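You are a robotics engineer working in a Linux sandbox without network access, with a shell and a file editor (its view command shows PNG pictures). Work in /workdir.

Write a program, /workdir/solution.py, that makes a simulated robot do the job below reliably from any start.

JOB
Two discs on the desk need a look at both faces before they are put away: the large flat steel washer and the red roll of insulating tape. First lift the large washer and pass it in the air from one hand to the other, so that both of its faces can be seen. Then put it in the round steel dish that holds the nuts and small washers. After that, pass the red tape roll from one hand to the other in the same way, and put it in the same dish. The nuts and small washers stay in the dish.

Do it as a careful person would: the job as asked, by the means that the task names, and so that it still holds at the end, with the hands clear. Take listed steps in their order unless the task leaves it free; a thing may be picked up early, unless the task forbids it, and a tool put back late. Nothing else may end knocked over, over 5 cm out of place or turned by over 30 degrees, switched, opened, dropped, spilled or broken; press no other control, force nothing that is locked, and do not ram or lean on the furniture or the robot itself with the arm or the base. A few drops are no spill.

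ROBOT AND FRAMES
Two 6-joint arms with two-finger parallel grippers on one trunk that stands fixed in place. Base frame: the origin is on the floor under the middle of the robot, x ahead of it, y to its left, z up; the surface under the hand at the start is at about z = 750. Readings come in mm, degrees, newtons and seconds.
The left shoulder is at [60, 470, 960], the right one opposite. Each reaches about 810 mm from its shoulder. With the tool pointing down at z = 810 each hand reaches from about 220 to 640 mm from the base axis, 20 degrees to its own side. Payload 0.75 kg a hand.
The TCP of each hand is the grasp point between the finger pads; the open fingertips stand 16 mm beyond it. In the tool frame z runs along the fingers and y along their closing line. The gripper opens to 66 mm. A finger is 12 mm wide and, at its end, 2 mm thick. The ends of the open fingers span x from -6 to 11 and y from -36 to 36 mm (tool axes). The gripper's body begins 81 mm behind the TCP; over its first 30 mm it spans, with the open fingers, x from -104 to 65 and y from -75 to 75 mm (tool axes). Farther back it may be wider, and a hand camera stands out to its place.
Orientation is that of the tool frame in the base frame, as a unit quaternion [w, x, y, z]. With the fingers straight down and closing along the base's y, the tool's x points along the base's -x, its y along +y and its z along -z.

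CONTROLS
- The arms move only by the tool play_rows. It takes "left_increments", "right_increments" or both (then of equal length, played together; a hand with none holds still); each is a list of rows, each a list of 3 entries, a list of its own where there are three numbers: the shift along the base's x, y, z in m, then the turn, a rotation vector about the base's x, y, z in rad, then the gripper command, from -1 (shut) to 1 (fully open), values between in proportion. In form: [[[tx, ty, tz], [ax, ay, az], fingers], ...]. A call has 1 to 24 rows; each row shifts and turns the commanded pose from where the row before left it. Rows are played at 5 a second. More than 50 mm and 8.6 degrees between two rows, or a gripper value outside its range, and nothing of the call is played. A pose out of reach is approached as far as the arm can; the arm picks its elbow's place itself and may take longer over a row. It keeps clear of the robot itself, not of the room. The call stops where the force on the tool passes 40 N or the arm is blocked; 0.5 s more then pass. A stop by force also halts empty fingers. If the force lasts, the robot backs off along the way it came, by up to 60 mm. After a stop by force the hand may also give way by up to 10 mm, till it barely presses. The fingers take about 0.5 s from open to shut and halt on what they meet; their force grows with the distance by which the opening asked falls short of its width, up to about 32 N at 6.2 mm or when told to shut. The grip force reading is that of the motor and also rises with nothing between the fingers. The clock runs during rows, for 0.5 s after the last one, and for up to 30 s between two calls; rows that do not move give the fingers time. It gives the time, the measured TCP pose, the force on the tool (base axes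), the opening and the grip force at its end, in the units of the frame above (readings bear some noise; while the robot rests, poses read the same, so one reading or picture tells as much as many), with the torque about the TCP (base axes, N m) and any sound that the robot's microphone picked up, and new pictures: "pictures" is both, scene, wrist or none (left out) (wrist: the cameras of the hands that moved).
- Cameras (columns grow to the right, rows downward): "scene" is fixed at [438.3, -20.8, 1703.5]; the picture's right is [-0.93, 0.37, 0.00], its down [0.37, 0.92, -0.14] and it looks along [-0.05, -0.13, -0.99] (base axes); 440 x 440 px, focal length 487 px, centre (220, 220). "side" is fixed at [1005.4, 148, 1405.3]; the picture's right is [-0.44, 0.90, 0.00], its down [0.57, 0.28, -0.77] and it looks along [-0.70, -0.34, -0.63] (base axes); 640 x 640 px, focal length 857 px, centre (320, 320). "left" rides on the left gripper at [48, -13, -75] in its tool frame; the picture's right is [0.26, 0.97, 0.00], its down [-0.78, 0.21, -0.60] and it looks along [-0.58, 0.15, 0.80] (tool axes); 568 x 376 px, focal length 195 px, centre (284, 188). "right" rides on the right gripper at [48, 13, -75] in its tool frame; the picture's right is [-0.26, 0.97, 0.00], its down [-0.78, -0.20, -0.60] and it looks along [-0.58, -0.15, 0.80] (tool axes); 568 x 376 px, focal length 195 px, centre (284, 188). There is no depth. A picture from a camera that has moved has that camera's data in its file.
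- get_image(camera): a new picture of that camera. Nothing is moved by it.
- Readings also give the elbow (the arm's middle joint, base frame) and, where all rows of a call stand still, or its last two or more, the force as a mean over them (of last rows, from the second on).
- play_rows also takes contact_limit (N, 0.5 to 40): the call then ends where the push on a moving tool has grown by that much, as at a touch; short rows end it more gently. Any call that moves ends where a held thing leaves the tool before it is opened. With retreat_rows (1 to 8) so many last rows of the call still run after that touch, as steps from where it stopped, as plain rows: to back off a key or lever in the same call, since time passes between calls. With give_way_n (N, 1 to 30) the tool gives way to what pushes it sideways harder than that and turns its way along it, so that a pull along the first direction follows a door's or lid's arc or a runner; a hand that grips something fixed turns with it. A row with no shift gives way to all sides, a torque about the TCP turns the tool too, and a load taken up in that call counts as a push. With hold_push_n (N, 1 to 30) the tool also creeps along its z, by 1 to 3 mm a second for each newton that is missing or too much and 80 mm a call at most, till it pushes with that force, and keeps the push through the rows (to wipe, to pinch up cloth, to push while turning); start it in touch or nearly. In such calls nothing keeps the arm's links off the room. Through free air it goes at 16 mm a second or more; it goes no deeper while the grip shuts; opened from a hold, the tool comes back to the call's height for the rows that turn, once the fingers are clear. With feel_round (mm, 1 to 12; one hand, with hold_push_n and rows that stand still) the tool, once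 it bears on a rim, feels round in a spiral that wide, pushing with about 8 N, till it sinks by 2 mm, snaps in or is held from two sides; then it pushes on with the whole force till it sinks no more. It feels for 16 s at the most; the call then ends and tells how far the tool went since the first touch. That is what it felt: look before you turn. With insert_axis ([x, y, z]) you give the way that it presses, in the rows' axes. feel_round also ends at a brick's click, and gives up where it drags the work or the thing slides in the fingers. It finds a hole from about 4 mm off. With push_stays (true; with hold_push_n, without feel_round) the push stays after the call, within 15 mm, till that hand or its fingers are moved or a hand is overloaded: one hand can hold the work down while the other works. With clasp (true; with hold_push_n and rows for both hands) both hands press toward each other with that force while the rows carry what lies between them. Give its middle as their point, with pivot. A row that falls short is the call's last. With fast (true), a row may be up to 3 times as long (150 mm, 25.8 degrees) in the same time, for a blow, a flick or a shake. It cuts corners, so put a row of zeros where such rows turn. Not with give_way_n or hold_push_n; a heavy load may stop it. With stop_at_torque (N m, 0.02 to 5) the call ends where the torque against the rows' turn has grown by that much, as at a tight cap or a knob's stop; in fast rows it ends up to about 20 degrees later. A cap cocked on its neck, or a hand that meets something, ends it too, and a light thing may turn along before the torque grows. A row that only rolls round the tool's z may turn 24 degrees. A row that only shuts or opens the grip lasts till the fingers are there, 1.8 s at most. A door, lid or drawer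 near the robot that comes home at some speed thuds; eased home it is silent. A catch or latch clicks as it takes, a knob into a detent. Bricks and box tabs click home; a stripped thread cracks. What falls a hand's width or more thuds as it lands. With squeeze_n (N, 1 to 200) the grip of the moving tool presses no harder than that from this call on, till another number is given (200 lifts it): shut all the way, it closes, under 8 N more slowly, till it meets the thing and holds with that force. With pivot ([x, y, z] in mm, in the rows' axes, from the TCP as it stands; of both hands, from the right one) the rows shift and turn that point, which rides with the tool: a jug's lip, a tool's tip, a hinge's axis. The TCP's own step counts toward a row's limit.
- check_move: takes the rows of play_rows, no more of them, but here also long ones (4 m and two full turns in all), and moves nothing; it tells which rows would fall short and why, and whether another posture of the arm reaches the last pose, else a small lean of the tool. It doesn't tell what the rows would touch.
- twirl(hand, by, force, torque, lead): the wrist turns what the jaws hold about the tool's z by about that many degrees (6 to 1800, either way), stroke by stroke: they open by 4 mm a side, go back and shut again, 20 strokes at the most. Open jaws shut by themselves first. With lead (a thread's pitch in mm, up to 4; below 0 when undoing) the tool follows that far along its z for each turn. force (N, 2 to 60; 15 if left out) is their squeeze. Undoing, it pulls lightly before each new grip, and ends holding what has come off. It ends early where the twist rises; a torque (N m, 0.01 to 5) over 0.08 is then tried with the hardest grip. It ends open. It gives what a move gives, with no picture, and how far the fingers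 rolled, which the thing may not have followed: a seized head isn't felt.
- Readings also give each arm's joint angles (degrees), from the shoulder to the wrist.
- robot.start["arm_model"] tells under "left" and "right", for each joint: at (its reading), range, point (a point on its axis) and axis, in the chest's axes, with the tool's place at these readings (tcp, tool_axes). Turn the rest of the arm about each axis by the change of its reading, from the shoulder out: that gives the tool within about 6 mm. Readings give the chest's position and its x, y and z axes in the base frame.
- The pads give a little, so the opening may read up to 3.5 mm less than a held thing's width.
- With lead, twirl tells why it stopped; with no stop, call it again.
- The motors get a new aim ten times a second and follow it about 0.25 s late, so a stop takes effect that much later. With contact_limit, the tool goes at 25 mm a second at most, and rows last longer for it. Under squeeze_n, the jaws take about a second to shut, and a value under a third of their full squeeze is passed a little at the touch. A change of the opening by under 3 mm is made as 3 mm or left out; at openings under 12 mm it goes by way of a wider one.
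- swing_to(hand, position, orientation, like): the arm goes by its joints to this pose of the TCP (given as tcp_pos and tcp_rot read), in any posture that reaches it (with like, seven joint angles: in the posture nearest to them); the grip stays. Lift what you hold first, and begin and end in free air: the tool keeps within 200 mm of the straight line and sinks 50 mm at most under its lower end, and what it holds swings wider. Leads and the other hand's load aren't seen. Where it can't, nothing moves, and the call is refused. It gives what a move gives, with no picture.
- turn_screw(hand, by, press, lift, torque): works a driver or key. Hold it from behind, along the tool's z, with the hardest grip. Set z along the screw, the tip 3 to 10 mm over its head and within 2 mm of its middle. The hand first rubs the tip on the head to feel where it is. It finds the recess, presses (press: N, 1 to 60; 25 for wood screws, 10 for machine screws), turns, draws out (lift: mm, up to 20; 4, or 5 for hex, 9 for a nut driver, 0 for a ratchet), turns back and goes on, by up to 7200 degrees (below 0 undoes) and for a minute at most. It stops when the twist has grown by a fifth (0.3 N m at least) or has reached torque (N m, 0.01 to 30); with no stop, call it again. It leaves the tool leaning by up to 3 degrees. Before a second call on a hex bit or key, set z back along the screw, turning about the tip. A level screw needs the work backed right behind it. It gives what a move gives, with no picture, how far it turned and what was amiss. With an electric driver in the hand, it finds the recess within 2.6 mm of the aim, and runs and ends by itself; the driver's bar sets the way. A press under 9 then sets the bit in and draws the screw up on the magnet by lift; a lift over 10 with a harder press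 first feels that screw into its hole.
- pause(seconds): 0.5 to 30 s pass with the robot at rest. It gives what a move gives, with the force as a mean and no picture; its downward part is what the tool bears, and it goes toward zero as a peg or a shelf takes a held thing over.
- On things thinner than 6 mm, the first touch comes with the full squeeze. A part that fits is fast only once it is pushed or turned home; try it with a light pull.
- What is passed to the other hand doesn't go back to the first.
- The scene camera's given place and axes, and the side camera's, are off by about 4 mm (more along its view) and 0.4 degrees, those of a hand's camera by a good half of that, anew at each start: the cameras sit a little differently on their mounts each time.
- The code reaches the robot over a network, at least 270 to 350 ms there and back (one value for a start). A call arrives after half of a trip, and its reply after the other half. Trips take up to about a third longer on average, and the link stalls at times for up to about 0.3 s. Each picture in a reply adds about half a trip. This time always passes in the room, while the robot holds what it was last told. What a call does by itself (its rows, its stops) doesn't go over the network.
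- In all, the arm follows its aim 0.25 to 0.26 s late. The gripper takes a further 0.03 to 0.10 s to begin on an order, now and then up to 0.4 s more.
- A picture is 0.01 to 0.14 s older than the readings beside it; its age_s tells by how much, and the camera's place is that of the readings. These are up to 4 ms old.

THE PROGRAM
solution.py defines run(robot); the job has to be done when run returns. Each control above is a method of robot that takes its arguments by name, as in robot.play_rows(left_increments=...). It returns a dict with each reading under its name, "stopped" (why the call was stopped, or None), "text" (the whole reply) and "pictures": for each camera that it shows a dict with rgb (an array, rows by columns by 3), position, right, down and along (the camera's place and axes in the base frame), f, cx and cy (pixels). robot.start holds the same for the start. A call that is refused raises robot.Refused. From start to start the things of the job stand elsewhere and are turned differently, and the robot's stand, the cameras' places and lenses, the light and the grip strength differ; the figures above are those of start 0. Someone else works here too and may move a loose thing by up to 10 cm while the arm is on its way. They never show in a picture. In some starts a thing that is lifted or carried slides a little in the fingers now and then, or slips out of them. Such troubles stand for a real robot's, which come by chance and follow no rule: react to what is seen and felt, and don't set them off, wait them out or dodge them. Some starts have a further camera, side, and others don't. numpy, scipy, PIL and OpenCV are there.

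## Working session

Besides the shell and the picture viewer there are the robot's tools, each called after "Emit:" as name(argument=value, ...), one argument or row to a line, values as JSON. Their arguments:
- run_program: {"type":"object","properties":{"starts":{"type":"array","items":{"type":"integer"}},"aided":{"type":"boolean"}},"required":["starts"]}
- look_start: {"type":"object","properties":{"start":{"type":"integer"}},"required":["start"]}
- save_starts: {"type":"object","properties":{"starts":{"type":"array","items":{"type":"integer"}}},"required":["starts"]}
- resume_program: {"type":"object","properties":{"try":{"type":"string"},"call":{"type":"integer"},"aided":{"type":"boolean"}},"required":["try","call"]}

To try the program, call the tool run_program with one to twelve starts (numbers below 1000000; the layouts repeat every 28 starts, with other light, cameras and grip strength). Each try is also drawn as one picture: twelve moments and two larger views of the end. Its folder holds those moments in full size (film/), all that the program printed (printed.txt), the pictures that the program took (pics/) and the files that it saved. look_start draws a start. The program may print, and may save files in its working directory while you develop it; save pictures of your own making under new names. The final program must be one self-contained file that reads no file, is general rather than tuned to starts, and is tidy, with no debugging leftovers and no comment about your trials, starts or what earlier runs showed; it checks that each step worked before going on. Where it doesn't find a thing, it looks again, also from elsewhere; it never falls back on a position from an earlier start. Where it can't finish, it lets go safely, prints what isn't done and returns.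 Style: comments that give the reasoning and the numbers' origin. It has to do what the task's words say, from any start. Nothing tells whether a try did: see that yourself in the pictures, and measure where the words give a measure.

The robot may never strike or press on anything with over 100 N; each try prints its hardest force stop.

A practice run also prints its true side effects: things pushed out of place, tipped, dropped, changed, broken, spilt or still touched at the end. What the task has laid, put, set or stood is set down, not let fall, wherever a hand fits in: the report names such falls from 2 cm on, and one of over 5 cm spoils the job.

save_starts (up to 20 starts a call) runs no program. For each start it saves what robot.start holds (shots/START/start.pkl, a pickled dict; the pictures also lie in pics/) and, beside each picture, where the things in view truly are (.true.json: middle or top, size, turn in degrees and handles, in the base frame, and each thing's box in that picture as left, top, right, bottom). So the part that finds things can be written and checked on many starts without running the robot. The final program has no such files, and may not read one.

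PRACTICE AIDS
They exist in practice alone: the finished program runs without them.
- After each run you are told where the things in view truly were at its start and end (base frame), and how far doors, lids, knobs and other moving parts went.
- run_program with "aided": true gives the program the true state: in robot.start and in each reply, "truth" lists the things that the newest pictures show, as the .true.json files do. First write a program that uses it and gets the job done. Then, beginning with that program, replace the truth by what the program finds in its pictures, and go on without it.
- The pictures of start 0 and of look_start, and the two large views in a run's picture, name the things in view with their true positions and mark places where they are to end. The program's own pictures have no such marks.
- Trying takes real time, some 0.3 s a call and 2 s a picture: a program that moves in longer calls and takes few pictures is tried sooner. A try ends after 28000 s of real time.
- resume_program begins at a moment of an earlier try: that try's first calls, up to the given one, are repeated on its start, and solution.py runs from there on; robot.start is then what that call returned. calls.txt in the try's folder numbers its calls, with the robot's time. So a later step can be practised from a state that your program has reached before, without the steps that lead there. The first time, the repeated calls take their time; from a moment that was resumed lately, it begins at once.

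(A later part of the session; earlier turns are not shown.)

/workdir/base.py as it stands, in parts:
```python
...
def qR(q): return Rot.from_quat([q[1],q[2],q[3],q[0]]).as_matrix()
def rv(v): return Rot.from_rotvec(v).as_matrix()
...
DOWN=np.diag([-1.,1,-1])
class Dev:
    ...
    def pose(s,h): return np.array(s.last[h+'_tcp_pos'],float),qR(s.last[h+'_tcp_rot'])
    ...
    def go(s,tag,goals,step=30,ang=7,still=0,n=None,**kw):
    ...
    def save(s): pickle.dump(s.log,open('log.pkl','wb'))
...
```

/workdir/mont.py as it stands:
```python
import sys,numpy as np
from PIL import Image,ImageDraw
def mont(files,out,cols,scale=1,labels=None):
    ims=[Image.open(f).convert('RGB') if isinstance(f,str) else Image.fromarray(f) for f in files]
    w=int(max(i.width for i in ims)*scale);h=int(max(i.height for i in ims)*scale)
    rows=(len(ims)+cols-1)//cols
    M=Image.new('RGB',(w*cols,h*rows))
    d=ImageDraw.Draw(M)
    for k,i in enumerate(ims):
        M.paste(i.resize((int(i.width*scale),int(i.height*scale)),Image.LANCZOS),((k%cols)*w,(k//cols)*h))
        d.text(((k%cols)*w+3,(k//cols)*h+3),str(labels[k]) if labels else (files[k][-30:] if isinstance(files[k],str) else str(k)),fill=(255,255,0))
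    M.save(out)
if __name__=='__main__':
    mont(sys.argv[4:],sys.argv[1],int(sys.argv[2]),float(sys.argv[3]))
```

```bash
cd /workdir; ls runs/003_start9 runs/003_start9/pics; cut -c1-190 runs/003_start9/printed.txt | grep -v '^left_\|^right_' | head -50; python3 mont.py v/a.png 3 1 $(ls runs/003_start9/pics/*left.png)
```

```text
runs/003_start9:
calls.txt
film
film.png
log.pkl
pics
printed.txt
solution.py

runs/003_start9/pics:
000_left.json
000_left.png
000_right.json
000_right.png
000_scene.json
000_scene.png
000_side.json
000_side.png
003_left.json
003_left.png
003_right.json
003_right.png
007_left.json
007_left.png
008_left.json
008_left.png
038_left.json
038_left.png
039_left.json
039_left.png
040_left.json
040_left.png
042_left.json
042_left.png
043_left.json
043_left.png
044_left.json
044_left.png
046_left.json
046_left.png
/workdir/runs/003_start9 True
[378.  43. 752.]
zero left cmd [ 339.9   99.5 1013.4] err [-0.1  0.3  0.1] [ 0.1 -0.  -0. ] F [-4.4, 5.0, -3.5] w 66.0 0.0 J [52.9, 21.9, 0.0, 68.7, 0.0, 90.3, 52.8]  t 0.9
zero left cmd [ 339.9   99.5 1013.4] err [-0.1  0.3  0.2] [ 0.1 -0.  -0. ] F [-3.2, 5.4, -2.8] w 66.0 0.1 J [52.9, 21.9, 0.0, 68.7, 0.0, 90.4, 52.8]  t 1.9
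away right cmd [ 350. -400. 1050.] err [-0.5  4.   1.4] [ 0.   0.9 -0.1] F [13.3, 3.2, 6.8] w 66.0 0.0 J [14.2, -10.8, 0.0, 103.6, 0.3, 88.0, 14.3]  t 4.1
away left cmd [378.  43. 900.] err [-1.6  5.7  3. ] [ 0.2  0.5 -0.2] F [-13.3, 18.8, -2.5] w 66.0 0.1 J [53.0, 38.5, 0.0, 62.2, 0.2, 79.8, 52.8]  t 4.1
time_s: 4.1
left joints allow a turn about the tool's z of: [220.0, -120.0]
right joints allow a turn about the tool's z of: [160.0, -180.0]
chest position: [0.1, -0.2, 960.1]
chest axes: [[1.0, 0.0, 0.0], [0.0, 1.0, 0.0], [0.0, 0.0, 1.0]]
zero left cmd [378.  43. 900.] err [-1.4  5.3  2.7] [ 0.2  0.3 -0.2] F [-12.3, 17.0, -0.3] w 66.0 0.1 J [53.0, 38.6, 0.0, 62.0, 0.2, 79.8, 52.8]  t 5.4
zero left cmd [378.  43. 900.] err [-1.3  5.   2.9] [ 0.1  0.3 -0.2] F [-11.0, 15.7, -0.8] w 66.0 0.1 J [53.0, 38.6, 0.0, 61.9, 0.2, 79.8, 52.8]  t 6.3
z left cmd [378.  43. 850.] err [0.5 1.8 8.5] [-0.5 -0.2 -0.2] F [2.2, -4.5, 5.6] w 66.0 0.1 J [53.1, 41.2, 0.0, 65.9, 0.2, 72.4, 52.8]  t 7.5
z left cmd [378.  43. 810.] err [1.  0.7 9.2] [-0.5 -0.2 -0.2] F [4.1, -5.1, 4.6] w 66.0 0.1 J [53.1, 44.5, 0.0, 67.7, 0.2, 67.3, 52.8]  t 8.9
st left cmd [380.  43. 810.] err [-1.4  1.2  5.9] [-0.3  0.  -0.2] F [-5.5, 6.8, 3.8] w 66.0 0.0 J [53.1, 44.8, 0.0, 67.7, 0.2, 67.2, 52.8]  t 10.0
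st left cmd [382.  43. 810.] err [-3.   2.1  4.4] [-0.2  0.1 -0.1] F [-8.6, 11.4, 3.0] w 66.0 0.2 J [53.0, 45.0, 0.0, 67.7, 0.2, 67.2, 52.8]  t 11.0
st left cmd [384.  43. 810.] err [-3.7  3.3  2.8] [-0.1  0.1 -0.1] F [-11.9, 15.7, 1.3] w 66.0 0.1 J [52.9, 45.2, 0.0, 67.6, 0.2, 67.2, 52.6]  t 12.0
st left cmd [386.  43. 810.] err [-3.8  3.3  3. ] [-0.1  0.1 -0.1] F [-14.9, 17.5, 1.5] w 66.0 0.1 J [52.7, 45.4, 0.0, 67.3, 0.2, 67.3, 52.5]  t 13.0
st left cmd [384.  43. 810.] err [-1.6  3.2  3.1] [-0.1  0.1 -0.1] F [-1.7, 2.0, 1.8] w 66.0 0.0 J [52.7, 45.4, 0.0, 67.2, 0.2, 67.3, 52.5]  t 14.0
st left cmd [382.  43. 810.] err [0.3 2.9 2.4] [-0.2  0.  -0.1] F [7.2, -7.4, 3.7] w 66.0 0.0 J [52.7, 45.4, 0.0, 67.3, 0.2, 67.2, 52.5]  t 15.0
st left cmd [380.  43. 810.] err [ 0.4  4.  -0.1] [ 0.   0.2 -0.1] F [7.0, -8.3, 1.7] w 66.0 0.0 J [52.8, 45.4, 0.0, 67.8, 0.2, 66.9, 52.6]  t 16.0
st left cmd [378.  43. 810.] err [-0.2  4.  -2.2] [ 0.2  0.3 -0.2] F [9.7, -10.4, 0.9] w 66.0 0.1 J [53.0, 45.5, 0.0, 68.3, 0.2, 66.6, 52.7]  t 16.9
st left cmd [378.  45. 810.] err [-3.1  5.2 -7.2] [ 0.6  0.6 -0.2] F [11.2, -13.5, -1.1] w 66.0 0.1 J [53.0, 45.5, 0.0, 69.3, 0.2, 66.2, 52.8]  t 17.9
st left cmd [378.  47. 810.] err [-3.8  3.9 -8.7] [ 0.7  0.7 -0.2] F [10.9, -13.2, -1.3] w 66.0 0.1 J [53.1, 45.5, 0.0, 69.6, 0.2, 65.9, 52.8]  t 18.9
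st left cmd [378.  49. 810.] err [ -5.7   4.8 -13. ] [ 1.1  1.  -0.2] F [12.7, -17.9, -4.6] w 66.0 0.0 J [53.0, 45.4, 0.0, 70.5, 0.2, 65.5, 52.8]  t 19.9
st left cmd [378.  51. 810.] err [ -5.2   4.9 -14.3] [ 1.3  1.1 -0.1] F [12.6, -18.7, -5.6] w 66.0 0.1 J [52.9, 45.4, 0.0, 70.8, 0.2, 65.4, 52.7]  t 20.9
st left cmd [378.  49. 810.] err [ -5.2   7.1 -14.1] [ 1.3  1.1 -0.1] F [2.2, -2.1, -6.0] w 66.0 0.0 J [52.9, 45.4, 0.0, 70.9, 0.2, 65.4, 52.7]  t 22.0
st left cmd [378.  47. 810.] err [ -4.9   9.2 -13.8] [ 1.3  1.  -0.1] F [-2.0, 2.9, -4.1] w 66.0 0.0 J [52.9, 45.3, 0.0, 70.9, 0.1, 65.4, 52.7]  t 23.0
st left cmd [378.  45. 810.] err [ -3.6   7.8 -10.3] [ 0.8  0.7 -0.1] F [-6.8, 9.5, -3.6] w 66.0 0.0 J [53.0, 45.3, 0.0, 70.1, 0.1, 65.6, 52.8]  t 24.0
st left cmd [378.  43. 810.] err [-3.5  7.  -7.1] [ 0.6  0.5 -0.1] F [-8.2, 12.9, -1.8] w 66.0 0.1 J [53.2, 45.3, 0.0, 69.6, 0.1, 65.9, 53.0]  t 25.0
st left cmd [378.  43. 812.] err [-4.   6.8 -8.7] [ 0.7  0.5 -0.1] F [-7.2, 9.6, -3.4] w 66.0 0.1 J [53.2, 45.3, 0.0, 69.5, 0.1, 66.1, 53.1]  t 26.0
st left cmd [378.  43. 814.] err [-4.1  6.8 -9.5] [ 0.8  0.6 -0.1] F [-7.1, 9.6, -3.0] w 66.0 0.0 J [53.2, 45.3, 0.0, 69.3, 0.1, 66.4, 53.1]  t 26.9
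st left cmd [378.  43. 816.] err [ -3.9   6.5 -11. ] [ 0.7  0.6 -0.1] F [-2.1, 3.0, -4.4] w 66.0 0.0 J [53.2, 45.3, 0.0, 69.2, 0.1, 66.5, 53.1]  t 27.9
st left cmd [378.  43. 818.] err [ -4.8   7.3 -12.6] [ 1.   0.8 -0.1] F [-3.6, 5.8, -5.2] w 66.0 0.0 J [53.3, 45.3, 0.0, 69.1, 0.0, 67.0, 53.1]  t 28.9
st left cmd [378.  43. 816.] err [ -5.    6.5 -10.1] [ 1.   0.7 -0.1] F [-6.9, 10.4, -3.3] w 66.0 0.0 J [53.3, 45.2, 0.0, 69.0, 0.0, 67.0, 53.1]  t 29.9
st left cmd [378.  43. 814.] err [-4.9  6.2 -7.7] [ 0.9  0.7 -0.1] F [-1.9, 3.5, -2.5] w 66.0 0.0 J [53.3, 45.2, 0.0, 69.0, 0.0, 67.0, 53.1]  t 31.0
st left cmd [378.  43. 812.] err [-3.6  4.9 -5.6] [ 0.5  0.3 -0.1] F [3.0, -3.5, -0.5] w 66.0 0.2 J [53.3, 45.2, 0.0, 68.9, 0.0, 66.5, 53.1]  t 32.0
st left cmd [378.  43. 810.] err [-3.3  4.3 -3.6] [ 0.3  0.2 -0.1] F [2.0, -2.3, -0.1] w 66.0 0.0 J [53.3, 45.2, 0.0, 68.9, 0.0, 66.3, 53.1]  t 33.0
g left cmd [378.  43. 810.] err [-3.   3.6 -3.8] [ 0.2  0.1 -0.1] F [5.8, -5.6, 0.7] w 49.9 0.0 J [53.3, 45.2, 0.0, 69.0, 0.0, 66.0, 53.1]  t 34.8
g left cmd [378.  43. 810.] err [-3.4  3.4 -3.5] [ 0.2  0.3 -0.1] F [-0.2, -0.3, 0.2] w 33.0 0.2 J [53.4, 45.2, 0.0, 69.0, 0.2, 66.2, 53.1]  t 36.7
g left cmd [378.  43. 810.] err [-3.   4.1 -3.6] [ 0.5  0.  -0.1] F [2.1, -0.1, -0.7] w 16.9 0.0 J [53.4, 45.2, 0.0, 69.0, -0.2, 66.2, 53.3]  t 38.7
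g left cmd [378.  43. 810.] err [-3.7  3.9 -3.5] [0.5 0.2 0. ] F [-5.8, 9.0, -1.1] w 0.0 25.9 J [53.4, 45.2, 0.0, 68.9, 0.0, 66.3, 53.3]  t 40.6
g left cmd [378.  43. 810.] err [-3.3  3.2 -3.5] [0.2 0.1 0. ] F [5.5, -6.7, 0.5] w 33.0 0.0 J [53.4, 45.2, 0.0, 68.9, 0.0, 66.1, 53.3]  t 42.5
side left cmd [378. 113. 810.] err [ -5.7   4.  -10.8] [0.9 0.7 0. ] F [12.2, -15.3, -5.2] w 33.0 0.1 J [48.5, 36.4, 0.0, 87.4, 0.0, 57.3, 48.4]  t 44.1
touch left cmd [378. 113. 750.] err [-3.9  3.1 47.5] [0. 0. 0.] F [-5.4, 5.7, -1.6] w 33.0 0.1 J [48.4, 36.3, 0.0, 88.0, 0.0, 55.7, 48.3] stopped in row 6 (left hand): the force on the tool 
time_s: 46.2
left joints allow a turn about the tool's z of: [220.0, -120.0]
chest position: [0.1, -0.2, 960.1]
chest axes: [[1.0, 0.0, 0.0], [0.0, 1.0, 0.0], [0.0, 0.0, 1.0]]
```

View /workdir/v/a.png

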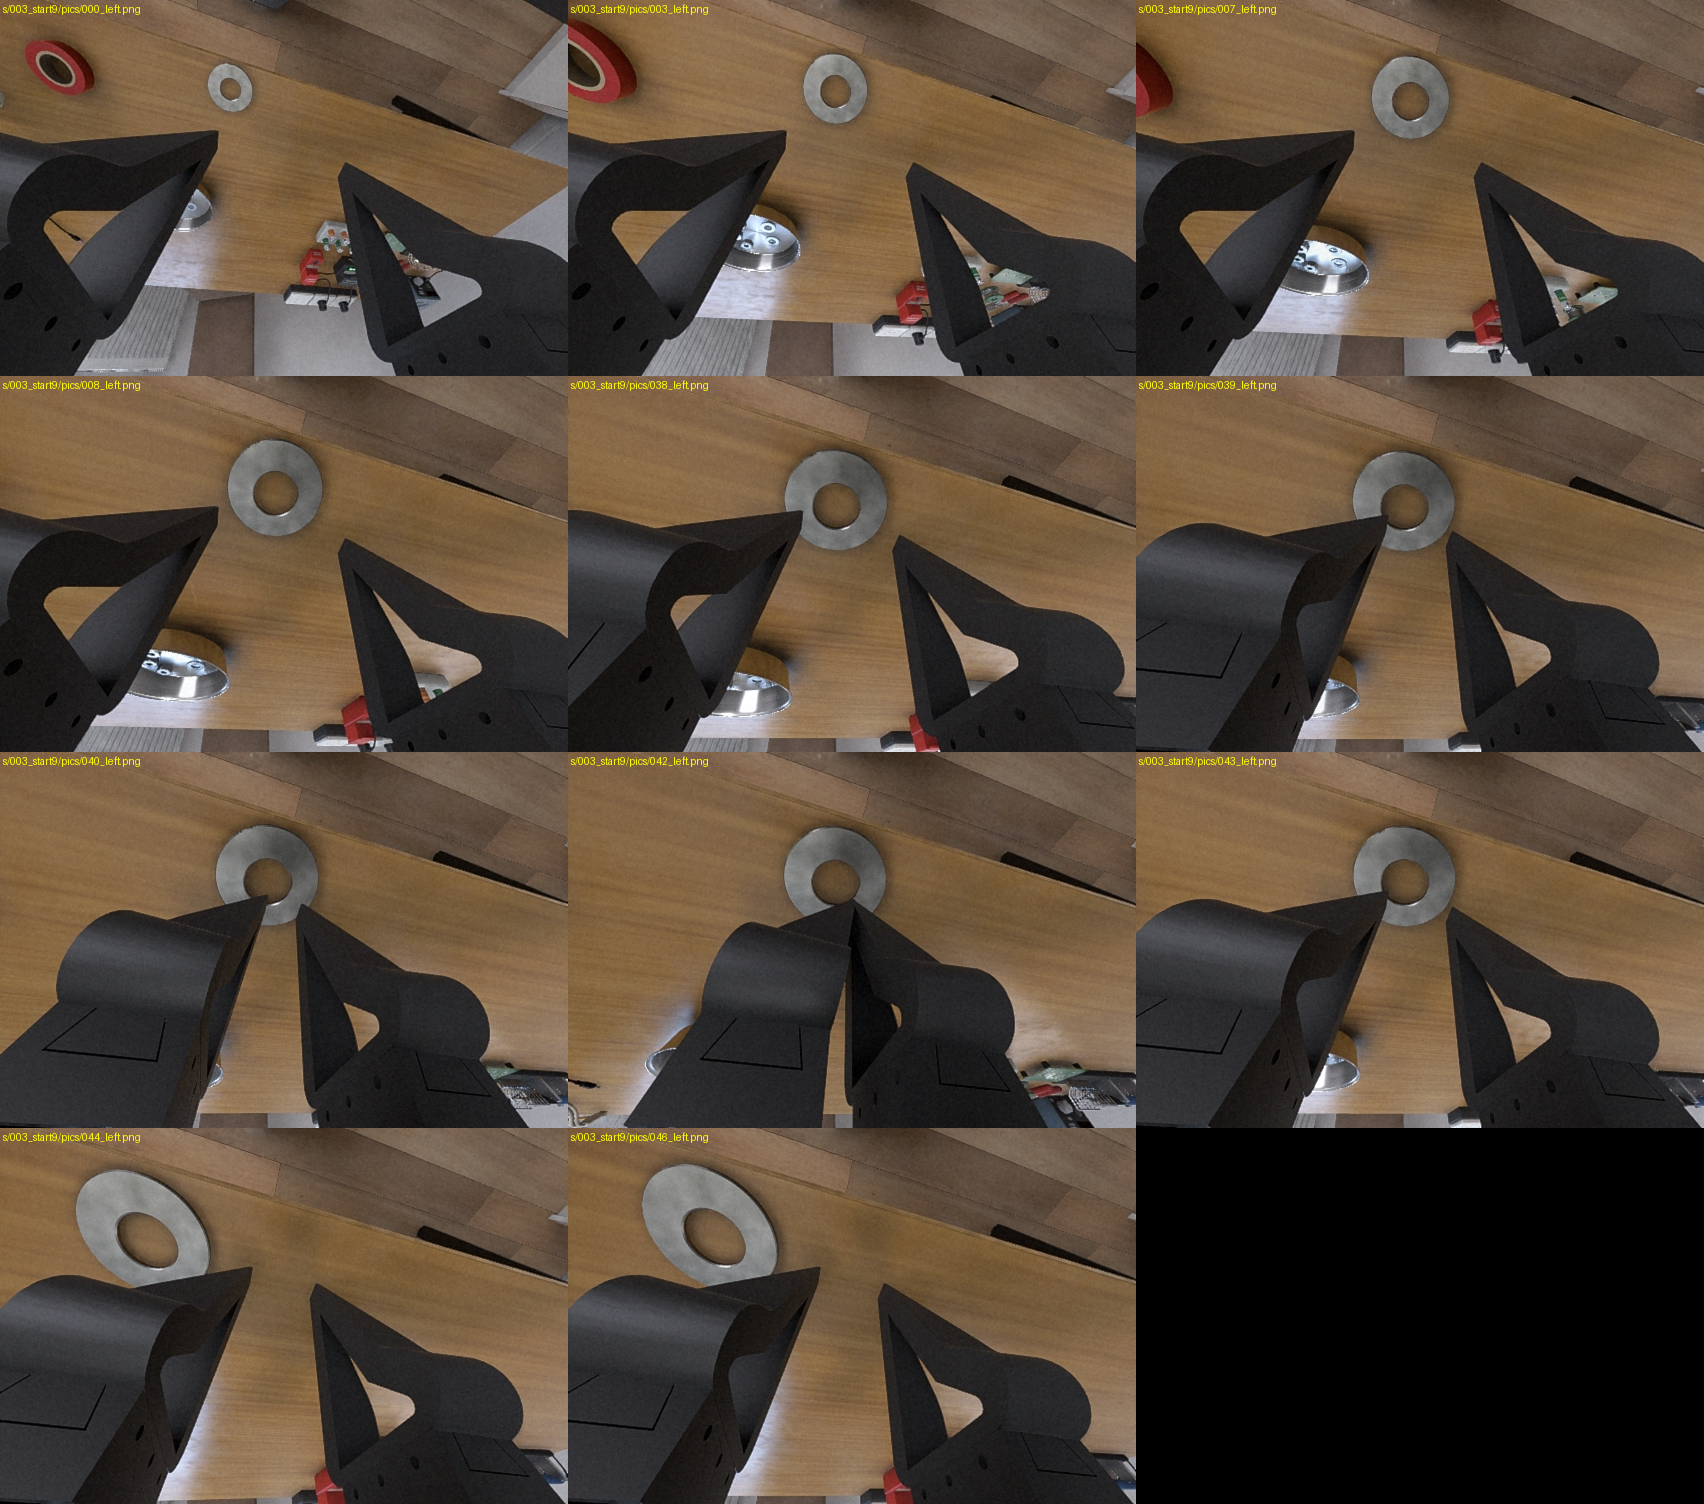

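```bash
cd /workdir; cat > kin.py <<'E'
SIDE={'left':-1.,'right':1.}
def Rx(a): return rv([np.radians(a),0,0])
def Ry(a): return rv([0,np.radians(a),0])
def Rz(a): return rv([0,0,np.radians(a)])
TOOL=np.array([[0,0,1.],[0,1,0],[-1,0,0]])
UP,FORE,HAND=np.hypot(300,60),300.,199.8
BEND=np.degrees(np.arctan2(60,300))
def shoulder(h): return np.array([60,-470*SIDE[h],960.])
def fk(h,q):
    s=SIDE[h]; A=Rz(s*q[0]); e=shoulder(h)+A@Ry(q[1]+BEND)@[0,0,UP]
    B=A@Ry(q[1]+q[2]-90); R=B@Rx(s*q[3])@Ry(q[4])@Rx(s*q[5])@TOOL
    return e+FORE*B[:,0]+HAND*R[:,2],R
def ik(h,p,R,like=None):
    s=SIDE[h]; w=p-HAND*R[:,2]-shoulder(h); r=np.hypot(w[0],w[1]); d=np.linalg.norm(w)
    if d>UP+FORE: return None
    q0=s*np.degrees(np.arctan2(w[1],w[0]))
    a=np.degrees(np.arccos((UP**2+d*d-FORE**2)/(2*UP*d))); b=np.degrees(np.arccos((UP**2+FORE**2-d*d)/(2*UP*FORE)))
    q1=np.degrees(np.arctan2(r,w[2]))-a-BEND; q2=180-b+BEND
    M=(Rz(s*q0)@Ry(q1+q2-90)).T@R@TOOL.T
    a,b,c=Rot.from_matrix(M).as_euler('XYX',degrees=True)
    return np.array([q0,q1,q2,s*a,b,s*c])
def joints(r,h): return np.delete(np.array(r[h+'_joint angles'],float),2)
E
cat > t.py <<'E'
exec(open('base.py').read());exec(open('kin.py').read())
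import re
L=pickle.load(open('runs/003_start9/log.pkl','rb'))
C=[np.array(m.split(),float) for m in re.findall(r'left cmd \[(.*?)\]',open('runs/003_start9/printed.txt').read())]
np.set_printoptions(precision=2)
for (t,r),c in zip(L[1:],C):
    q=joints(r,'left');p,R=fk('left',q)
    qm=ik('left',np.array(r['left_tcp_pos']),qR(r['left_tcp_rot']))
    qc=ik('left',c,DOWN)
    print(t,'qc',qc,'q-qc',q-qc,'qm-q',qm-q, 'fk',p-r['left_tcp_pos'])
E
python3 t.py | cut -c1-200
```

```text
zero qc [52.93 21.19 69.73 -0.   89.08 52.93] q-qc [-0.03  0.71 -1.03  0.    1.22 -0.13] qm-q [ 0.04 -0.14  0.13 -0.05 -0.07  0.02] fk [ 0.34 -0.21 -0.45]
zero qc [52.93 21.19 69.73 -0.   89.08 52.93] q-qc [-0.03  0.71 -1.03  0.    1.32 -0.13] qm-q [ 0.04 -0.14  0.12 -0.05 -0.15  0.02] fk [ 0.13  0.07 -0.54]
away qc [53.32 39.52 60.74  0.   79.74 53.32] q-qc [-0.32 -1.02  1.46  0.2   0.06 -0.52] qm-q [ 0.01 -0.05 -0.12  0.03  0.13 -0.06] fk [ 0.06  0.2  -1.06]
zero qc [53.32 39.52 60.74  0.   79.74 53.32] q-qc [-0.32 -0.92  1.26  0.2   0.06 -0.52] qm-q [ 0.05 -0.09  0.03 -0.06  0.05 -0.  ] fk [ 0.33 -0.03 -0.66]
zero qc [53.32 39.52 60.74  0.   79.74 53.32] q-qc [-0.32 -0.92  1.16  0.2   0.06 -0.52] qm-q [ 0.04 -0.1   0.12  0.01 -0.02 -0.03] fk [ 0.5  -0.08 -0.34]
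z qc [53.32 42.41 65.3  -0.   72.29 53.32] q-qc [-0.22 -1.21  0.6   0.2   0.11 -0.52] qm-q [ 0.03 -0.02 -0.03 -0.1   0.04  0.07] fk [-0.07 -0.02 -0.3 ]
z qc [53.32 45.59 67.43  0.   66.99 53.32] q-qc [-0.22 -1.09  0.27  0.2   0.31 -0.52] qm-q [ 0.06 -0.07  0.04 -0.1   0.02  0.09] fk [ 0.25  0.02 -0.42]
st qc [53.15 45.84 66.95  0.   67.22 53.15] q-qc [-0.05 -1.04  0.75  0.2  -0.02 -0.35] qm-q [ 0.02 -0.05  0.12  0.02 -0.04  0.  ] fk [ 0.41 -0.16  0.09]
st qc [52.98 46.09 66.46 -0.   67.45 52.98] q-qc [ 0.02 -1.09  1.24  0.2  -0.25 -0.18] qm-q [ 0.02 -0.11  0.15  0.05 -0.06  0.  ] fk [ 0.45 -0.1  -0.26]
st qc [52.81 46.34 65.97  0.   67.69 52.81] q-qc [ 0.09 -1.14  1.63  0.2  -0.49 -0.21] qm-q [-0.05 -0.14  0.25 -0.03 -0.14  0.07] fk [-0.08 -0.77 -0.04]
st qc [52.64 46.6  65.47 -0.   67.93 52.64] q-qc [ 0.06 -1.2   1.83  0.2  -0.63 -0.14] qm-q [-0.01 -0.12  0.09 -0.03  0.01  0.01] fk [-0.02 -0.28 -0.65]
st qc [52.81 46.34 65.97  0.   67.69 52.81] q-qc [-0.11 -0.94  1.23  0.2  -0.39 -0.31] qm-q [-0.02 -0.08  0.1  -0.03  0.06 -0.  ] fk [ 0.11 -0.62 -0.26]
st qc [52.98 46.09 66.46 -0.   67.45 52.98] q-qc [-0.28 -0.69  0.84  0.2  -0.25 -0.48] qm-q [ 0.01 -0.1   0.18 -0.05 -0.17  0.04] fk [ 0.09 -0.16 -0.05]
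st qc [53.15 45.84 66.95  0.   67.22 53.15] q-qc [-0.35 -0.44  0.85  0.2  -0.32 -0.55] qm-q [-0.01 -0.07  0.14 -0.   -0.03 -0.  ] fk [ 0.21 -0.45  0.04]
st qc [53.32 45.59 67.43  0.   66.99 53.32] q-qc [-0.32 -0.09  0.87  0.2  -0.39 -0.62] qm-q [ 0.03 -0.12 -0.01 -0.05  0.12  0.04] fk [ 0.12  0.04 -1.18]
st qc [53.19 45.26 68.07 -0.   66.68 53.19] q-qc [-0.19  0.24  1.23  0.2  -0.48 -0.39] qm-q [ 0.08 -0.24  0.28 -0.08 -0.23  0.  ] fk [ 0.47  0.23 -0.93]
st qc [53.07 44.93 68.7   0.   66.37 53.07] q-qc [ 0.03  0.57  0.9   0.2  -0.47 -0.27] qm-q [-0.01 -0.19  0.18 -0.05 -0.03 -0.  ] fk [ 0.04 -0.49 -0.85]
st qc [52.93 44.6  69.32  0.   66.08 52.93] q-qc [ 0.07  0.8   1.18  0.2  -0.58 -0.13] qm-q [ 0.07  0.03 -0.03 -0.05  0.13 -0.03] fk [ 0.57 -0.05  0.14]
st qc [52.8  44.28 69.94  0.   65.78 52.8 ] q-qc [ 0.1   1.12  0.86  0.2  -0.38 -0.1 ] qm-q [-0.02 -0.    0.02 -0.03  0.08 -0.01] fk [-0.04 -0.5   0.05]
st qc [52.93 44.6  69.32  0.   66.08 52.93] q-qc [-0.03  0.8   1.58  0.2  -0.68 -0.23] qm-q [-0.04 -0.05 -0.03 -0.03  0.08 -0.02] fk [-0.39 -0.23 -0.61]
st qc [53.07 44.93 68.7   0.   66.37 53.07] q-qc [-0.17  0.37  2.2   0.1  -0.97 -0.37] qm-q [-0.04 -0.01  0.02 -0.03  0.02  0.02] fk [-0.26 -0.37 -0.  ]
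st qc [53.19 45.26 68.07 -0.   66.68 53.19] q-qc [-0.19  0.04  2.03  0.1  -1.08 -0.39] qm-q [-0.03 -0.05  0.15 -0.03 -0.04  0.03] fk [ 0.07 -0.64  0.22]
st qc [53.32 45.59 67.43  0.   66.99 53.32] q-qc [-0.12 -0.29  2.17  0.1  -1.09 -0.32] qm-q [-0.03 -0.12  0.1  -0.08 -0.05  0.04] fk [-0.41 -0.39 -0.62]
st qc [53.32 45.41 67.35  0.   67.24 53.32] q-qc [-0.12 -0.11  2.15  0.1  -1.14 -0.22] qm-q [ 0.05 -0.12  0.11 -0.15 -0.07  0.05] fk [ 0.02 -0.09 -0.54]
st qc [53.32 45.24 67.27  0.   67.49 53.32] q-qc [-0.12  0.06  2.03  0.1  -1.09 -0.22] qm-q [ 0.05 -0.13  0.08 -0.12  0.03  0.04] fk [ 0.17 -0.16 -0.78]
st qc [53.32 45.06 67.19  0.   67.75 53.32] q-qc [-0.12  0.24  2.01  0.1  -1.25 -0.22] qm-q [ 0.02 -0.17  0.15 -0.05 -0.09 -0.01] fk [ 0.1  -0.03 -0.81]
st qc [53.32 44.89 67.1  -0.   68.   53.32] q-qc [-0.02  0.41  2.    0.   -1.   -0.22] qm-q [-0.04 -0.15  0.14  0.03 -0.08  0.03] fk [-0.18 -0.24 -0.7 ]
st qc [53.32 45.06 67.19  0.   67.75 53.32] q-qc [-0.02  0.14  1.81 -0.   -0.75 -0.22] qm-q [ 0.06 -0.04  0.11 -0.07 -0.04  0.18] fk [ 0.51 -0.11  0.18]
st qc [53.32 45.24 67.27  0.   67.49 53.32] q-qc [-0.02 -0.04  1.73 -0.   -0.49 -0.22] qm-q [ 0.05 -0.08  0.1   0.   -0.08  0.13] fk [ 0.41  0.19 -0.22]
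st qc [53.32 45.41 67.35  0.   67.24 53.32] q-qc [-0.02 -0.21  1.55 -0.   -0.74 -0.22] qm-q [ 0.02 -0.13  0.27  0.   -0.17  0.1 ] fk [ 0.49 -0.36  0.13]
st qc [53.32 45.59 67.43  0.   66.99 53.32] q-qc [-0.02 -0.39  1.47 -0.   -0.69 -0.22] qm-q [ 0.04 -0.11  0.23 -0.02 -0.11  0.14] fk [ 0.61 -0.32  0.12]
g qc [53.32 45.59 67.43  0.   66.99 53.32] q-qc [-0.02 -0.39  1.57 -0.   -0.99 -0.22] qm-q [ 0.07 -0.05  0.07 -0.05  0.04  0.17] fk [ 0.6  -0.01 -0.16]
g qc [53.32 45.59 67.43  0.   66.99 53.32] q-qc [ 0.08 -0.39  1.57  0.2  -0.79 -0.22] qm-q [-0.05  0.   -0.1  -0.05  0.09  0.07] fk [-0.67 -0.18 -0.46]
g qc [53.32 45.59 67.43  0.   66.99 53.32] q-qc [ 0.08 -0.39  1.57 -0.2  -0.79 -0.02] qm-q [ 0.02 -0.07  0.06 -0.1  -0.02  0.13] fk [-0.04 -0.12 -0.36]
g qc [53.32 45.59 67.43  0.   66.99 53.32] q-qc [ 0.08 -0.39  1.47 -0.   -0.69 -0.02] qm-q [ 0.03 -0.03  0.07 -0.1   0.07  0.17] fk [ 0.27 -0.47  0.02]
g qc [53.32 45.59 67.43  0.   66.99 53.32] q-qc [ 0.08 -0.39  1.47 -0.   -0.89 -0.02] qm-q [ 0.02 -0.05  0.1  -0.05  0.    0.14] fk [ 0.29 -0.33  0.02]
side qc [48.31 35.67 86.33  0.   58.01 48.31] q-qc [ 0.19  0.73  1.07 -0.   -0.71  0.09] qm-q [ 0.04 -0.05  0.1  -0.11 -0.01  0.2 ] fk [ 0.31 -0.34  0.01]
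touch qc [48.31 42.46 87.09 -0.   50.45 48.31] q-qc [ 0.09 -6.16  0.91  0.    5.25 -0.01] qm-q [ 0.01 -0.11  0.18 -0.   -0.07  0.11] fk [ 0.46 -0.4  -0.1 ]
zero qc [48.31 42.46 87.09 -0.   50.45 48.31] q-qc [ 0.09 -6.16  0.91  0.    5.25 -0.01] qm-q [ 0.01 -0.08  0.09 -0.   -0.01  0.11] fk [ 0.26 -0.2  -0.3 ]
up qc [48.31 36.71 86.62 -0.   56.67 48.31] q-qc [-0.01 -4.11  0.18  0.    5.63 -0.01] qm-q [ 0.06 -0.16  0.18  0.01 -0.18  0.06] fk [ 0.47  0.26 -0.47]
```

```bash
cd /workdir; python3 - <<'E'
from PIL import Image
import numpy as np
from mont import mont
fs=['runs/003_start9/pics/008_left.png','runs/003_start9/pics/039_left.png','runs/003_start9/pics/042_left.png','shots/2/pics/000_right.png']
ims=[np.array(Image.open(f).convert('RGB').crop((190,60,390,230))) for f in fs]
ims=[(255*(i/255.)**0.55).astype(np.uint8) for i in ims]
mont(ims,'v/a.png',2,4)
E
```

```text
(no output)
```

View /workdir/v/a.png

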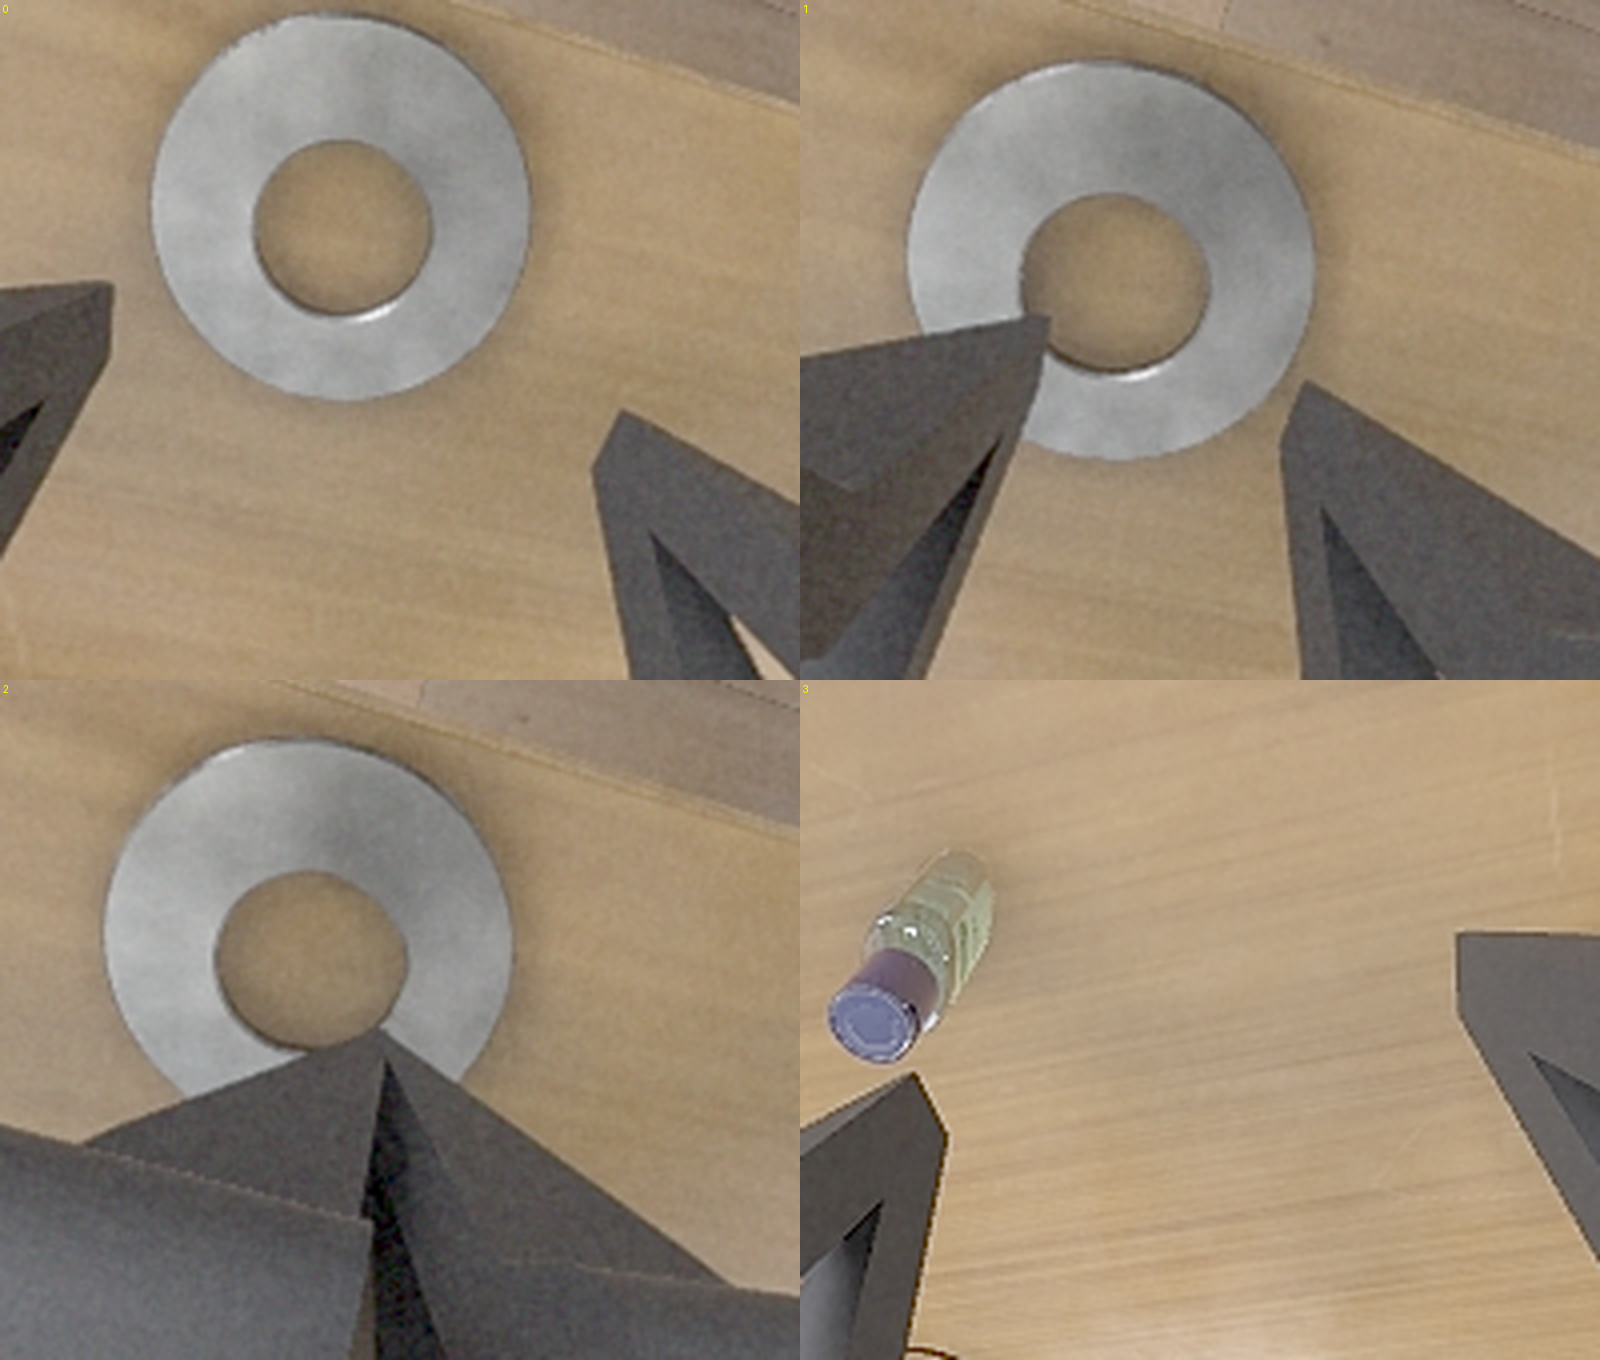

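```bash
cd /workdir; cat > t.py <<'E'
exec(open('base.py').read());exec(open('kin.py').read())
import cv2
from scipy.ndimage import map_coordinates
from scipy.optimize import least_squares
np.set_printoptions(precision=3)
def camtool(s,h):
    p=s['pictures'][h];P=np.array(s[h+'_tcp_pos']);R=qR(s[h+'_tcp_rot'])
    return R.T@(p['position']-P),R.T@np.c_[p['right'],p['down'],p['along']]
S=[pickle.load(open(f'shots/{i}/start.pkl','rb')) for i in range(40)]
NOM={}
for h in('left','right'):
    a=[camtool(s,h) for s in S]; NOM[h]=(np.mean([x[0] for x in a],0),np.mean([x[1] for x in a],0)); print(h,NOM[h],np.std([x[0] for x in a],0),np.std([x[1] for x in a],0).max())
def samp(g,uv): return map_coordinates(g,[uv[...,1]-.5,uv[...,0]-.5],order=1,mode='nearest')
T=[np.array([[178,133.3],[218,130.5],[217.8,148],[196,188]]),np.array([[381,182.3],[345.5,162],[338,177],[346.5,222]])]
def segs(P,sg):
    out=[]
    for a,b in zip(P[:-1],P[1:]):
        L=np.linalg.norm(b-a);t=(b-a)/L;n=np.array([t[1],-t[0]])*sg
        out.append((a+np.linspace(2.5,L-2.5,12)[:,None]*t,n))
    return out
res=[]
for i,s in enumerate(S):
  for h in('left','right'):
    g=s['pictures'][h]['rgb'].astype(float)[...,0]
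    if h=='right': g=g[:,::-1]
    g=cv2.GaussianBlur(g,(0,0),0.7)
    row=[]
    for P,sg in zip(T,(1,-1)):
        ss=segs(P,sg);pts=np.vstack([a for a,n in ss]);N=np.vstack([np.tile(n,(12,1)) for a,n in ss])
        o=np.stack(np.meshgrid(np.arange(-20,21),np.arange(-20,21)),-1).reshape(-1,1,2)
        sc=np.minimum(samp(g,pts+o+1.5*N)-samp(g,pts+o-1.5*N),30).mean(1); o=o[sc.argmax(),0]
        lines=[]
        for a,n in ss:
            t=np.arange(-4,4.01,.25);pr=samp(g,(a+o)[:,None]+t[:,None]*n);d=np.gradient(pr,axis=1);k=d.argmax(1)
            w=np.clip(d,0,None)**2*(abs(t-t[k][:,None])<1.6);e=a+o+((w*t).sum(1)/(w.sum(1)+1e-9))[:,None]*n
            vx,vy,x0,y0=cv2.fitLine(e.astype(np.float32),cv2.DIST_HUBER,0.3,.01,.01).ravel();lines.append(np.array([vy,-vx,vx*y0-vy*x0]))
        for l,m in zip(lines[:-1],lines[1:]):
            x=np.cross(l,m);row+=list(x[:2]/x[2])
        row+=[np.degrees(np.arctan(lines[0][0]/-lines[0][1])),np.degrees(np.arctan(lines[2][1]/-lines[2][0]))]
    res.append(row)
res=np.array(res);np.save('corners.npy',res)
print(np.median(res,0),res.std(0))
P,C=NOM['left']
def back(u,z=16):
    d=C@np.array([(u[0]-284)/195.3,(u[1]-188)/195.3,1]);return P+d*(z-P[2])/d[2]
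B=np.array([[back(r[k:k+2])[:2] for k in(0,2,6,8)] for r in res])
print(B.mean(0),B.std(0)); print('sep',(B[:,2,1]-B[:,0,1]).mean(),(B[:,2,1]-B[:,0,1]).std(),(B[:,3,1]-B[:,1,1]).mean(),(B[:,3,1]-B[:,1,1]).std(), 'skew',(B[:,2,0]-B[:,0,0]).std())
print('left',B[::2].mean(0),'right',B[1::2].mean(0))
E
python3 t.py
```

```text
left (array([ 47.708, -12.64 , -75.339]), array([[ 0.256, -0.776, -0.577],
       [ 0.967,  0.205,  0.153],
       [-0.   , -0.597,  0.802]])) [0.163 0.191 0.135] 0.0009359642730856914
right (array([ 47.701,  12.561, -74.368]), array([[-0.256, -0.776, -0.577],
       [ 0.967, -0.205, -0.153],
       [ 0.   , -0.597,  0.802]])) [0.475 0.481 0.183] 0.0011841424650927976
[222.036 128.287 220.834 147.221  -4.049 -27.735 349.06  160.209 340.815 175.615  27.888  11.363] [3.33  3.084 3.222 2.746 1.463 0.772 3.041 2.384 2.727 2.233 0.876 0.556]
[[  8.802 -32.889]
 [ -1.434 -32.743]
 [  8.388  33.291]
 [ -1.681  33.233]] [[1.378 1.573]
 [1.452 1.602]
 [1.388 1.634]
 [1.409 1.61 ]]
sep 66.18031358084042 1.5588815869029518 65.97613670034556 1.5951145915671638 skew 0.26866967404827247
left [[  8.817 -32.891]
 [ -1.447 -32.786]
 [  8.459  33.13 ]
 [ -1.672  33.084]] right [[  8.786 -32.888]
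 [ -1.421 -32.7  ]
 [  8.316  33.452]
 [ -1.691  33.381]]
```

```bash
cd /workdir; cat > e1.py <<'E'
def run(robot):
    d=Dev(robot); np.set_printoptions(precision=2)
    import io,contextlib
    def post(h,k):
        s=SIDE[h]
        return [([350,-200*s,900],DOWN),([480,-110*s,900],DOWN),([560,-120*s,920],Rz(35*s)@Ry(-30)@DOWN),([400,-60*s,980],Rx(90*s)@DOWN),([300,-300*s,920],DOWN)][k]
    for k in range(5):
        G={h:post(h,k) for h in SIDE}
        with contextlib.redirect_stdout(io.StringIO()): d.go('p',G)
        Q={h:ik(h,*G[h]) for h in SIDE}; E={h:[] for h in SIDE}
        for sg in(-1,1,-1):
            with contextlib.redirect_stdout(io.StringIO()): d.go('w',{h:fk(h,Q[h]+sg*np.array([1.5,2.5,2.5,2.5,2.5,2.5])*[1,-1,1,1,1,1]) for h in SIDE},n=4,still=1)
            for h in SIDE: E[h].append(ik(h,*d.cmd[h])-ik(h,*d.pose(h)))
        for h in SIDE: print(k,h[0],Q[h].round(),'mid',(E[h][1]+E[h][2])/2,'half',abs(E[h][1]-E[h][2])/2)
E
cat base.py kin.py e1.py > solution.py
```

```text
(no output)
```

Emit:
run_program(
  starts=[9,3],
  aided=true,
)

```text
start 9: the program ran to its end; ended at 40 s after 20 calls; force stops 0; side effects: none; picture: runs/004_start9/film.png
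truly, at the start (base frame, mm): large steel washer middle [378.0, 43.0, 752.0], turned -70.0 degrees; steel parts dish middle [618.0, -35.0, 771.0], turned -168.0 degrees; insulating tape middle [412.0, -177.0, 759.0], turned 66.0 degrees; blue press top middle [481.0, -289.0, 850.0], turned to 0.0 degrees (shut 0.0, open 20.0); gel bottle cap middle [481.0, -289.0, 836.0], turned 154.0 degrees; hand gel bottle middle [481.0, -289.0, 794.0], turned 154.0 degrees; washer middle [598.0, -17.0, 765.0], turned -168.0 degrees; nut middle [596.0, -58.0, 768.0], turned -168.0 degrees; washer middle [633.0, -9.0, 765.0], turned -168.0 degrees; nut middle [624.0, -64.0, 768.0], turned -128.0 degrees; nut middle [647.0, -50.0, 768.0], turned -158.0 degrees; rechargeable battery middle [637.0, 329.0, 778.0], turned 95.0 degrees
truly, at the end (base frame, mm): large steel washer middle [378.0, 43.0, 752.0], turned -70.0 degrees; steel parts dish middle [618.0, -35.0, 771.0], turned -168.0 degrees; insulating tape middle [412.0, -177.0, 759.0], turned 66.0 degrees; blue press top middle [481.0, -289.0, 850.0], turned to 0.0 degrees (shut 0.0, open 20.0); gel bottle cap middle [481.0, -289.0, 836.0], turned 154.0 degrees; hand gel bottle middle [481.0, -289.0, 794.0], turned 154.0 degrees; rechargeable battery middle [637.0, 329.0, 778.0], turned 95.0 degrees; rechargeable battery middle [637.0, 365.0, 778.0], turned 58.0 degrees; battery rack middle [655.0, 365.0, 761.0], turned -90.0 degrees; rechargeable battery middle [673.0, 329.0, 778.0], turned -16.0 degrees; rechargeable battery middle [673.0, 365.0, 778.0], turned -53.0 degrees; nut middle [596.0, -58.0, 768.0], turned -168.0 degrees; nut middle [624.0, -64.0, 768.0], turned -128.0 degrees; washer middle [598.0, -17.0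, 765.0], turned -168.0 degrees; nut middle [647.0, -50.0, 768.0], turned -158.0 degrees; circuit board middle [655.0, 545.0, 757.0], turned -90.0 degrees
truly, parts that move: blue press top turns from 0 (shut) to 20 (open) degrees: 0 at the start, 0 to 0 on the way, 0 at the end
0 l [ 43.  14. 104.   0.  63.  43.] mid [ 0.11  0.18 -0.44 -0.3   0.04  0.28] half [0.07 0.62 0.14 0.18 0.51 0.12]
0 r [ 43.  14. 104.   0.  63.  43.] mid [-0.22  0.54 -1.04  0.07  0.2  -0.23] half [0.04 0.86 0.52 0.33 0.3  0.05]
1 l [41. 45. 51. -0. 84. 41.] mid [ 0.29 -0.41 -0.75 -0.35  0.4   0.35] half [0.17 1.25 0.67 0.19 0.06 0.33]
1 r [41. 45. 51. -0. 84. 41.] mid [-0.03 -0.53 -0.8   0.12  0.25 -0.15] half [0.08 1.3  0.96 0.19 0.14 0.14]
2 l [35. 35. 70.  0. 45. -0.] mid [ 0.43 -0.71 -0.12 -1.67 -0.55  1.7 ] half [0.07 1.09 0.2  0.48 0.46 0.17]
2 r [35. 35. 70.  0. 45. -0.] mid [ 0.19 -0.7  -1.08 -1.16  0.36  1.09] half [0.17 1.2  0.37 0.04 0.48 0.2 ]
3 l [ 32.  28. 109. 114.  69. -51.] mid [-0.13 -0.35 -0.52 -0.8   0.3  -0.49] half [0.25 1.22 0.79 0.13 0.24 0.18]
3 r [ 32.  28. 109. 114.  69. -51.] mid [-0.04 -0.05 -0.94 -0.54  0.32 -0.31] half [0.22 1.12 0.57 0.01 0.13 0.26]
4 l [ 35.  -5. 124.  -0.  61.  35.] mid [ 0.14  0.98  0.08 -0.34 -1.11  0.09] half [0.09 0.79 0.53 0.23 0.12 0.1 ]
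4 r [ 35.  -5. 124.  -0.  61.  35.] mid [ 0.27  0.67 -0.15 -0.31 -0.66  0.37] half [0.03 0.52 0.66 0.36 0.02 0.14]

start 3: the program ran to its end; ended at 41 s after 20 calls; force stops 0; side effects: none; picture: runs/004_start3/film.png
truly, at the start (base frame, mm): large steel washer middle [342.0, 10.0, 752.0], turned -118.0 degrees; steel parts dish middle [574.0, -69.0, 771.0], turned -104.0 degrees; insulating tape middle [392.0, -185.0, 759.0], turned -77.0 degrees; blue press top middle [369.0, -293.0, 850.0], turned to 0.0 degrees (shut 0.0, open 20.0); gel bottle cap middle [369.0, -293.0, 836.0], turned 154.0 degrees; hand gel bottle middle [369.0, -293.0, 794.0], turned 154.0 degrees; washer middle [549.0, -79.0, 765.0], turned -104.0 degrees; nut middle [585.0, -99.0, 768.0], turned -104.0 degrees; washer middle [557.0, -44.0, 765.0], turned -104.0 degrees; nut middle [603.0, -76.0, 768.0], turned -64.0 degrees; nut middle [599.0, -49.0, 768.0], turned -94.0 degrees
truly, at the end (base frame, mm): large steel washer middle [342.0, 10.0, 752.0], turned -118.0 degrees; steel parts dish middle [574.0, -69.0, 771.0], turned -104.0 degrees; insulating tape middle [392.0, -185.0, 759.0], turned -77.0 degrees; blue press top middle [369.0, -293.0, 850.0], turned to 0.0 degrees (shut 0.0, open 20.0); gel bottle cap middle [369.0, -293.0, 836.0], turned 154.0 degrees; hand gel bottle middle [369.0, -293.0, 794.0], turned 154.0 degrees; rechargeable battery middle [587.0, 379.0, 778.0], turned 95.0 degrees; rechargeable battery middle [623.0, 379.0, 778.0], turned -16.0 degrees; battery rack middle [605.0, 415.0, 761.0], turned -90.0 degrees; washer middle [549.0, -79.0, 765.0], turned -104.0 degrees; nut middle [585.0, -99.0, 768.0], turned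 -104.0 degrees; washer middle [557.0, -44.0, 765.0], turned -104.0 degrees; nut middle [603.0, -76.0, 768.0], turned -64.0 degrees; nut middle [599.0, -49.0, 768.0], turned -94.0 degrees; parts scale middle [480.0, -655.0, 759.0], turned -90.0 degrees; circuit board middle [605.0, 595.0, 757.0], turned -90.0 degrees
truly, parts that move: blue press top turns from 0 (shut) to 20 (open) degrees: 0 at the start, 0 to 0 on the way, 0 at the end; battery tester lid turns from 0 (shut) to 125 (open) degrees: -0 at the start, -0 to -0 on the way, -0 at the end; parts scale tare button slides from 0 (shut) to 2 (open) mm: -0 at the start, -0 to -0 on the way, -0 at the end
0 l [ 43.  14. 104.   0.  63.  43.] mid [ 0.33  0.54 -0.85 -0.53  0.04  0.42] half [0.03 0.81 0.51 0.34 0.14 0.16]
0 r [ 43.  14. 104.   0.  63.  43.] mid [-0.15  0.28 -0.64  0.25  0.14 -0.3 ] half [0.06 0.97 0.54 0.25 0.22 0.27]
1 l [41. 45. 51. -0. 84. 41.] mid [ 0.06  0.21 -1.92 -0.4   0.82  0.19] half [0.03 1.13 0.39 0.38 0.2  0.09]
1 r [41. 45. 51. -0. 84. 41.] mid [ 0.02 -0.21 -1.43  0.06  0.75  0.09] half [0.16 1.27 0.47 0.18 0.19 0.29]
2 l [35. 35. 70.  0. 45. -0.] mid [ 0.47 -0.7  -0.25 -1.71 -0.54  1.69] half [0.13 1.05 0.12 0.45 0.62 0.01]
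2 r [35. 35. 70.  0. 45. -0.] mid [ 0.4  -0.93 -0.56 -1.26  0.15  1.28] half [0.18 1.18 0.29 0.42 0.2  0.04]
3 l [ 32.  28. 109. 114.  69. -51.] mid [-0.02 -0.08 -1.02 -0.81 -0.17 -0.04] half [0.2  0.92 0.43 0.24 0.43 0.11]
3 r [ 32.  28. 109. 114.  69. -51.] mid [-0.06 -0.36 -0.48 -0.79  0.4  -0.22] half [0.08 1.22 0.69 0.15 0.47 0.22]
4 l [ 35.  -5. 124.  -0.  61.  35.] mid [ 0.51  1.14  0.02 -0.56 -1.28  0.73] half [0.11 0.74 0.62 0.29 0.02 0.28]
4 r [ 35.  -5. 124.  -0.  61.  35.] mid [ 0.33  0.37  0.03  0.04 -0.27  0.45] half [0.07 0.8  0.47 0.28 0.13 0.01]
```

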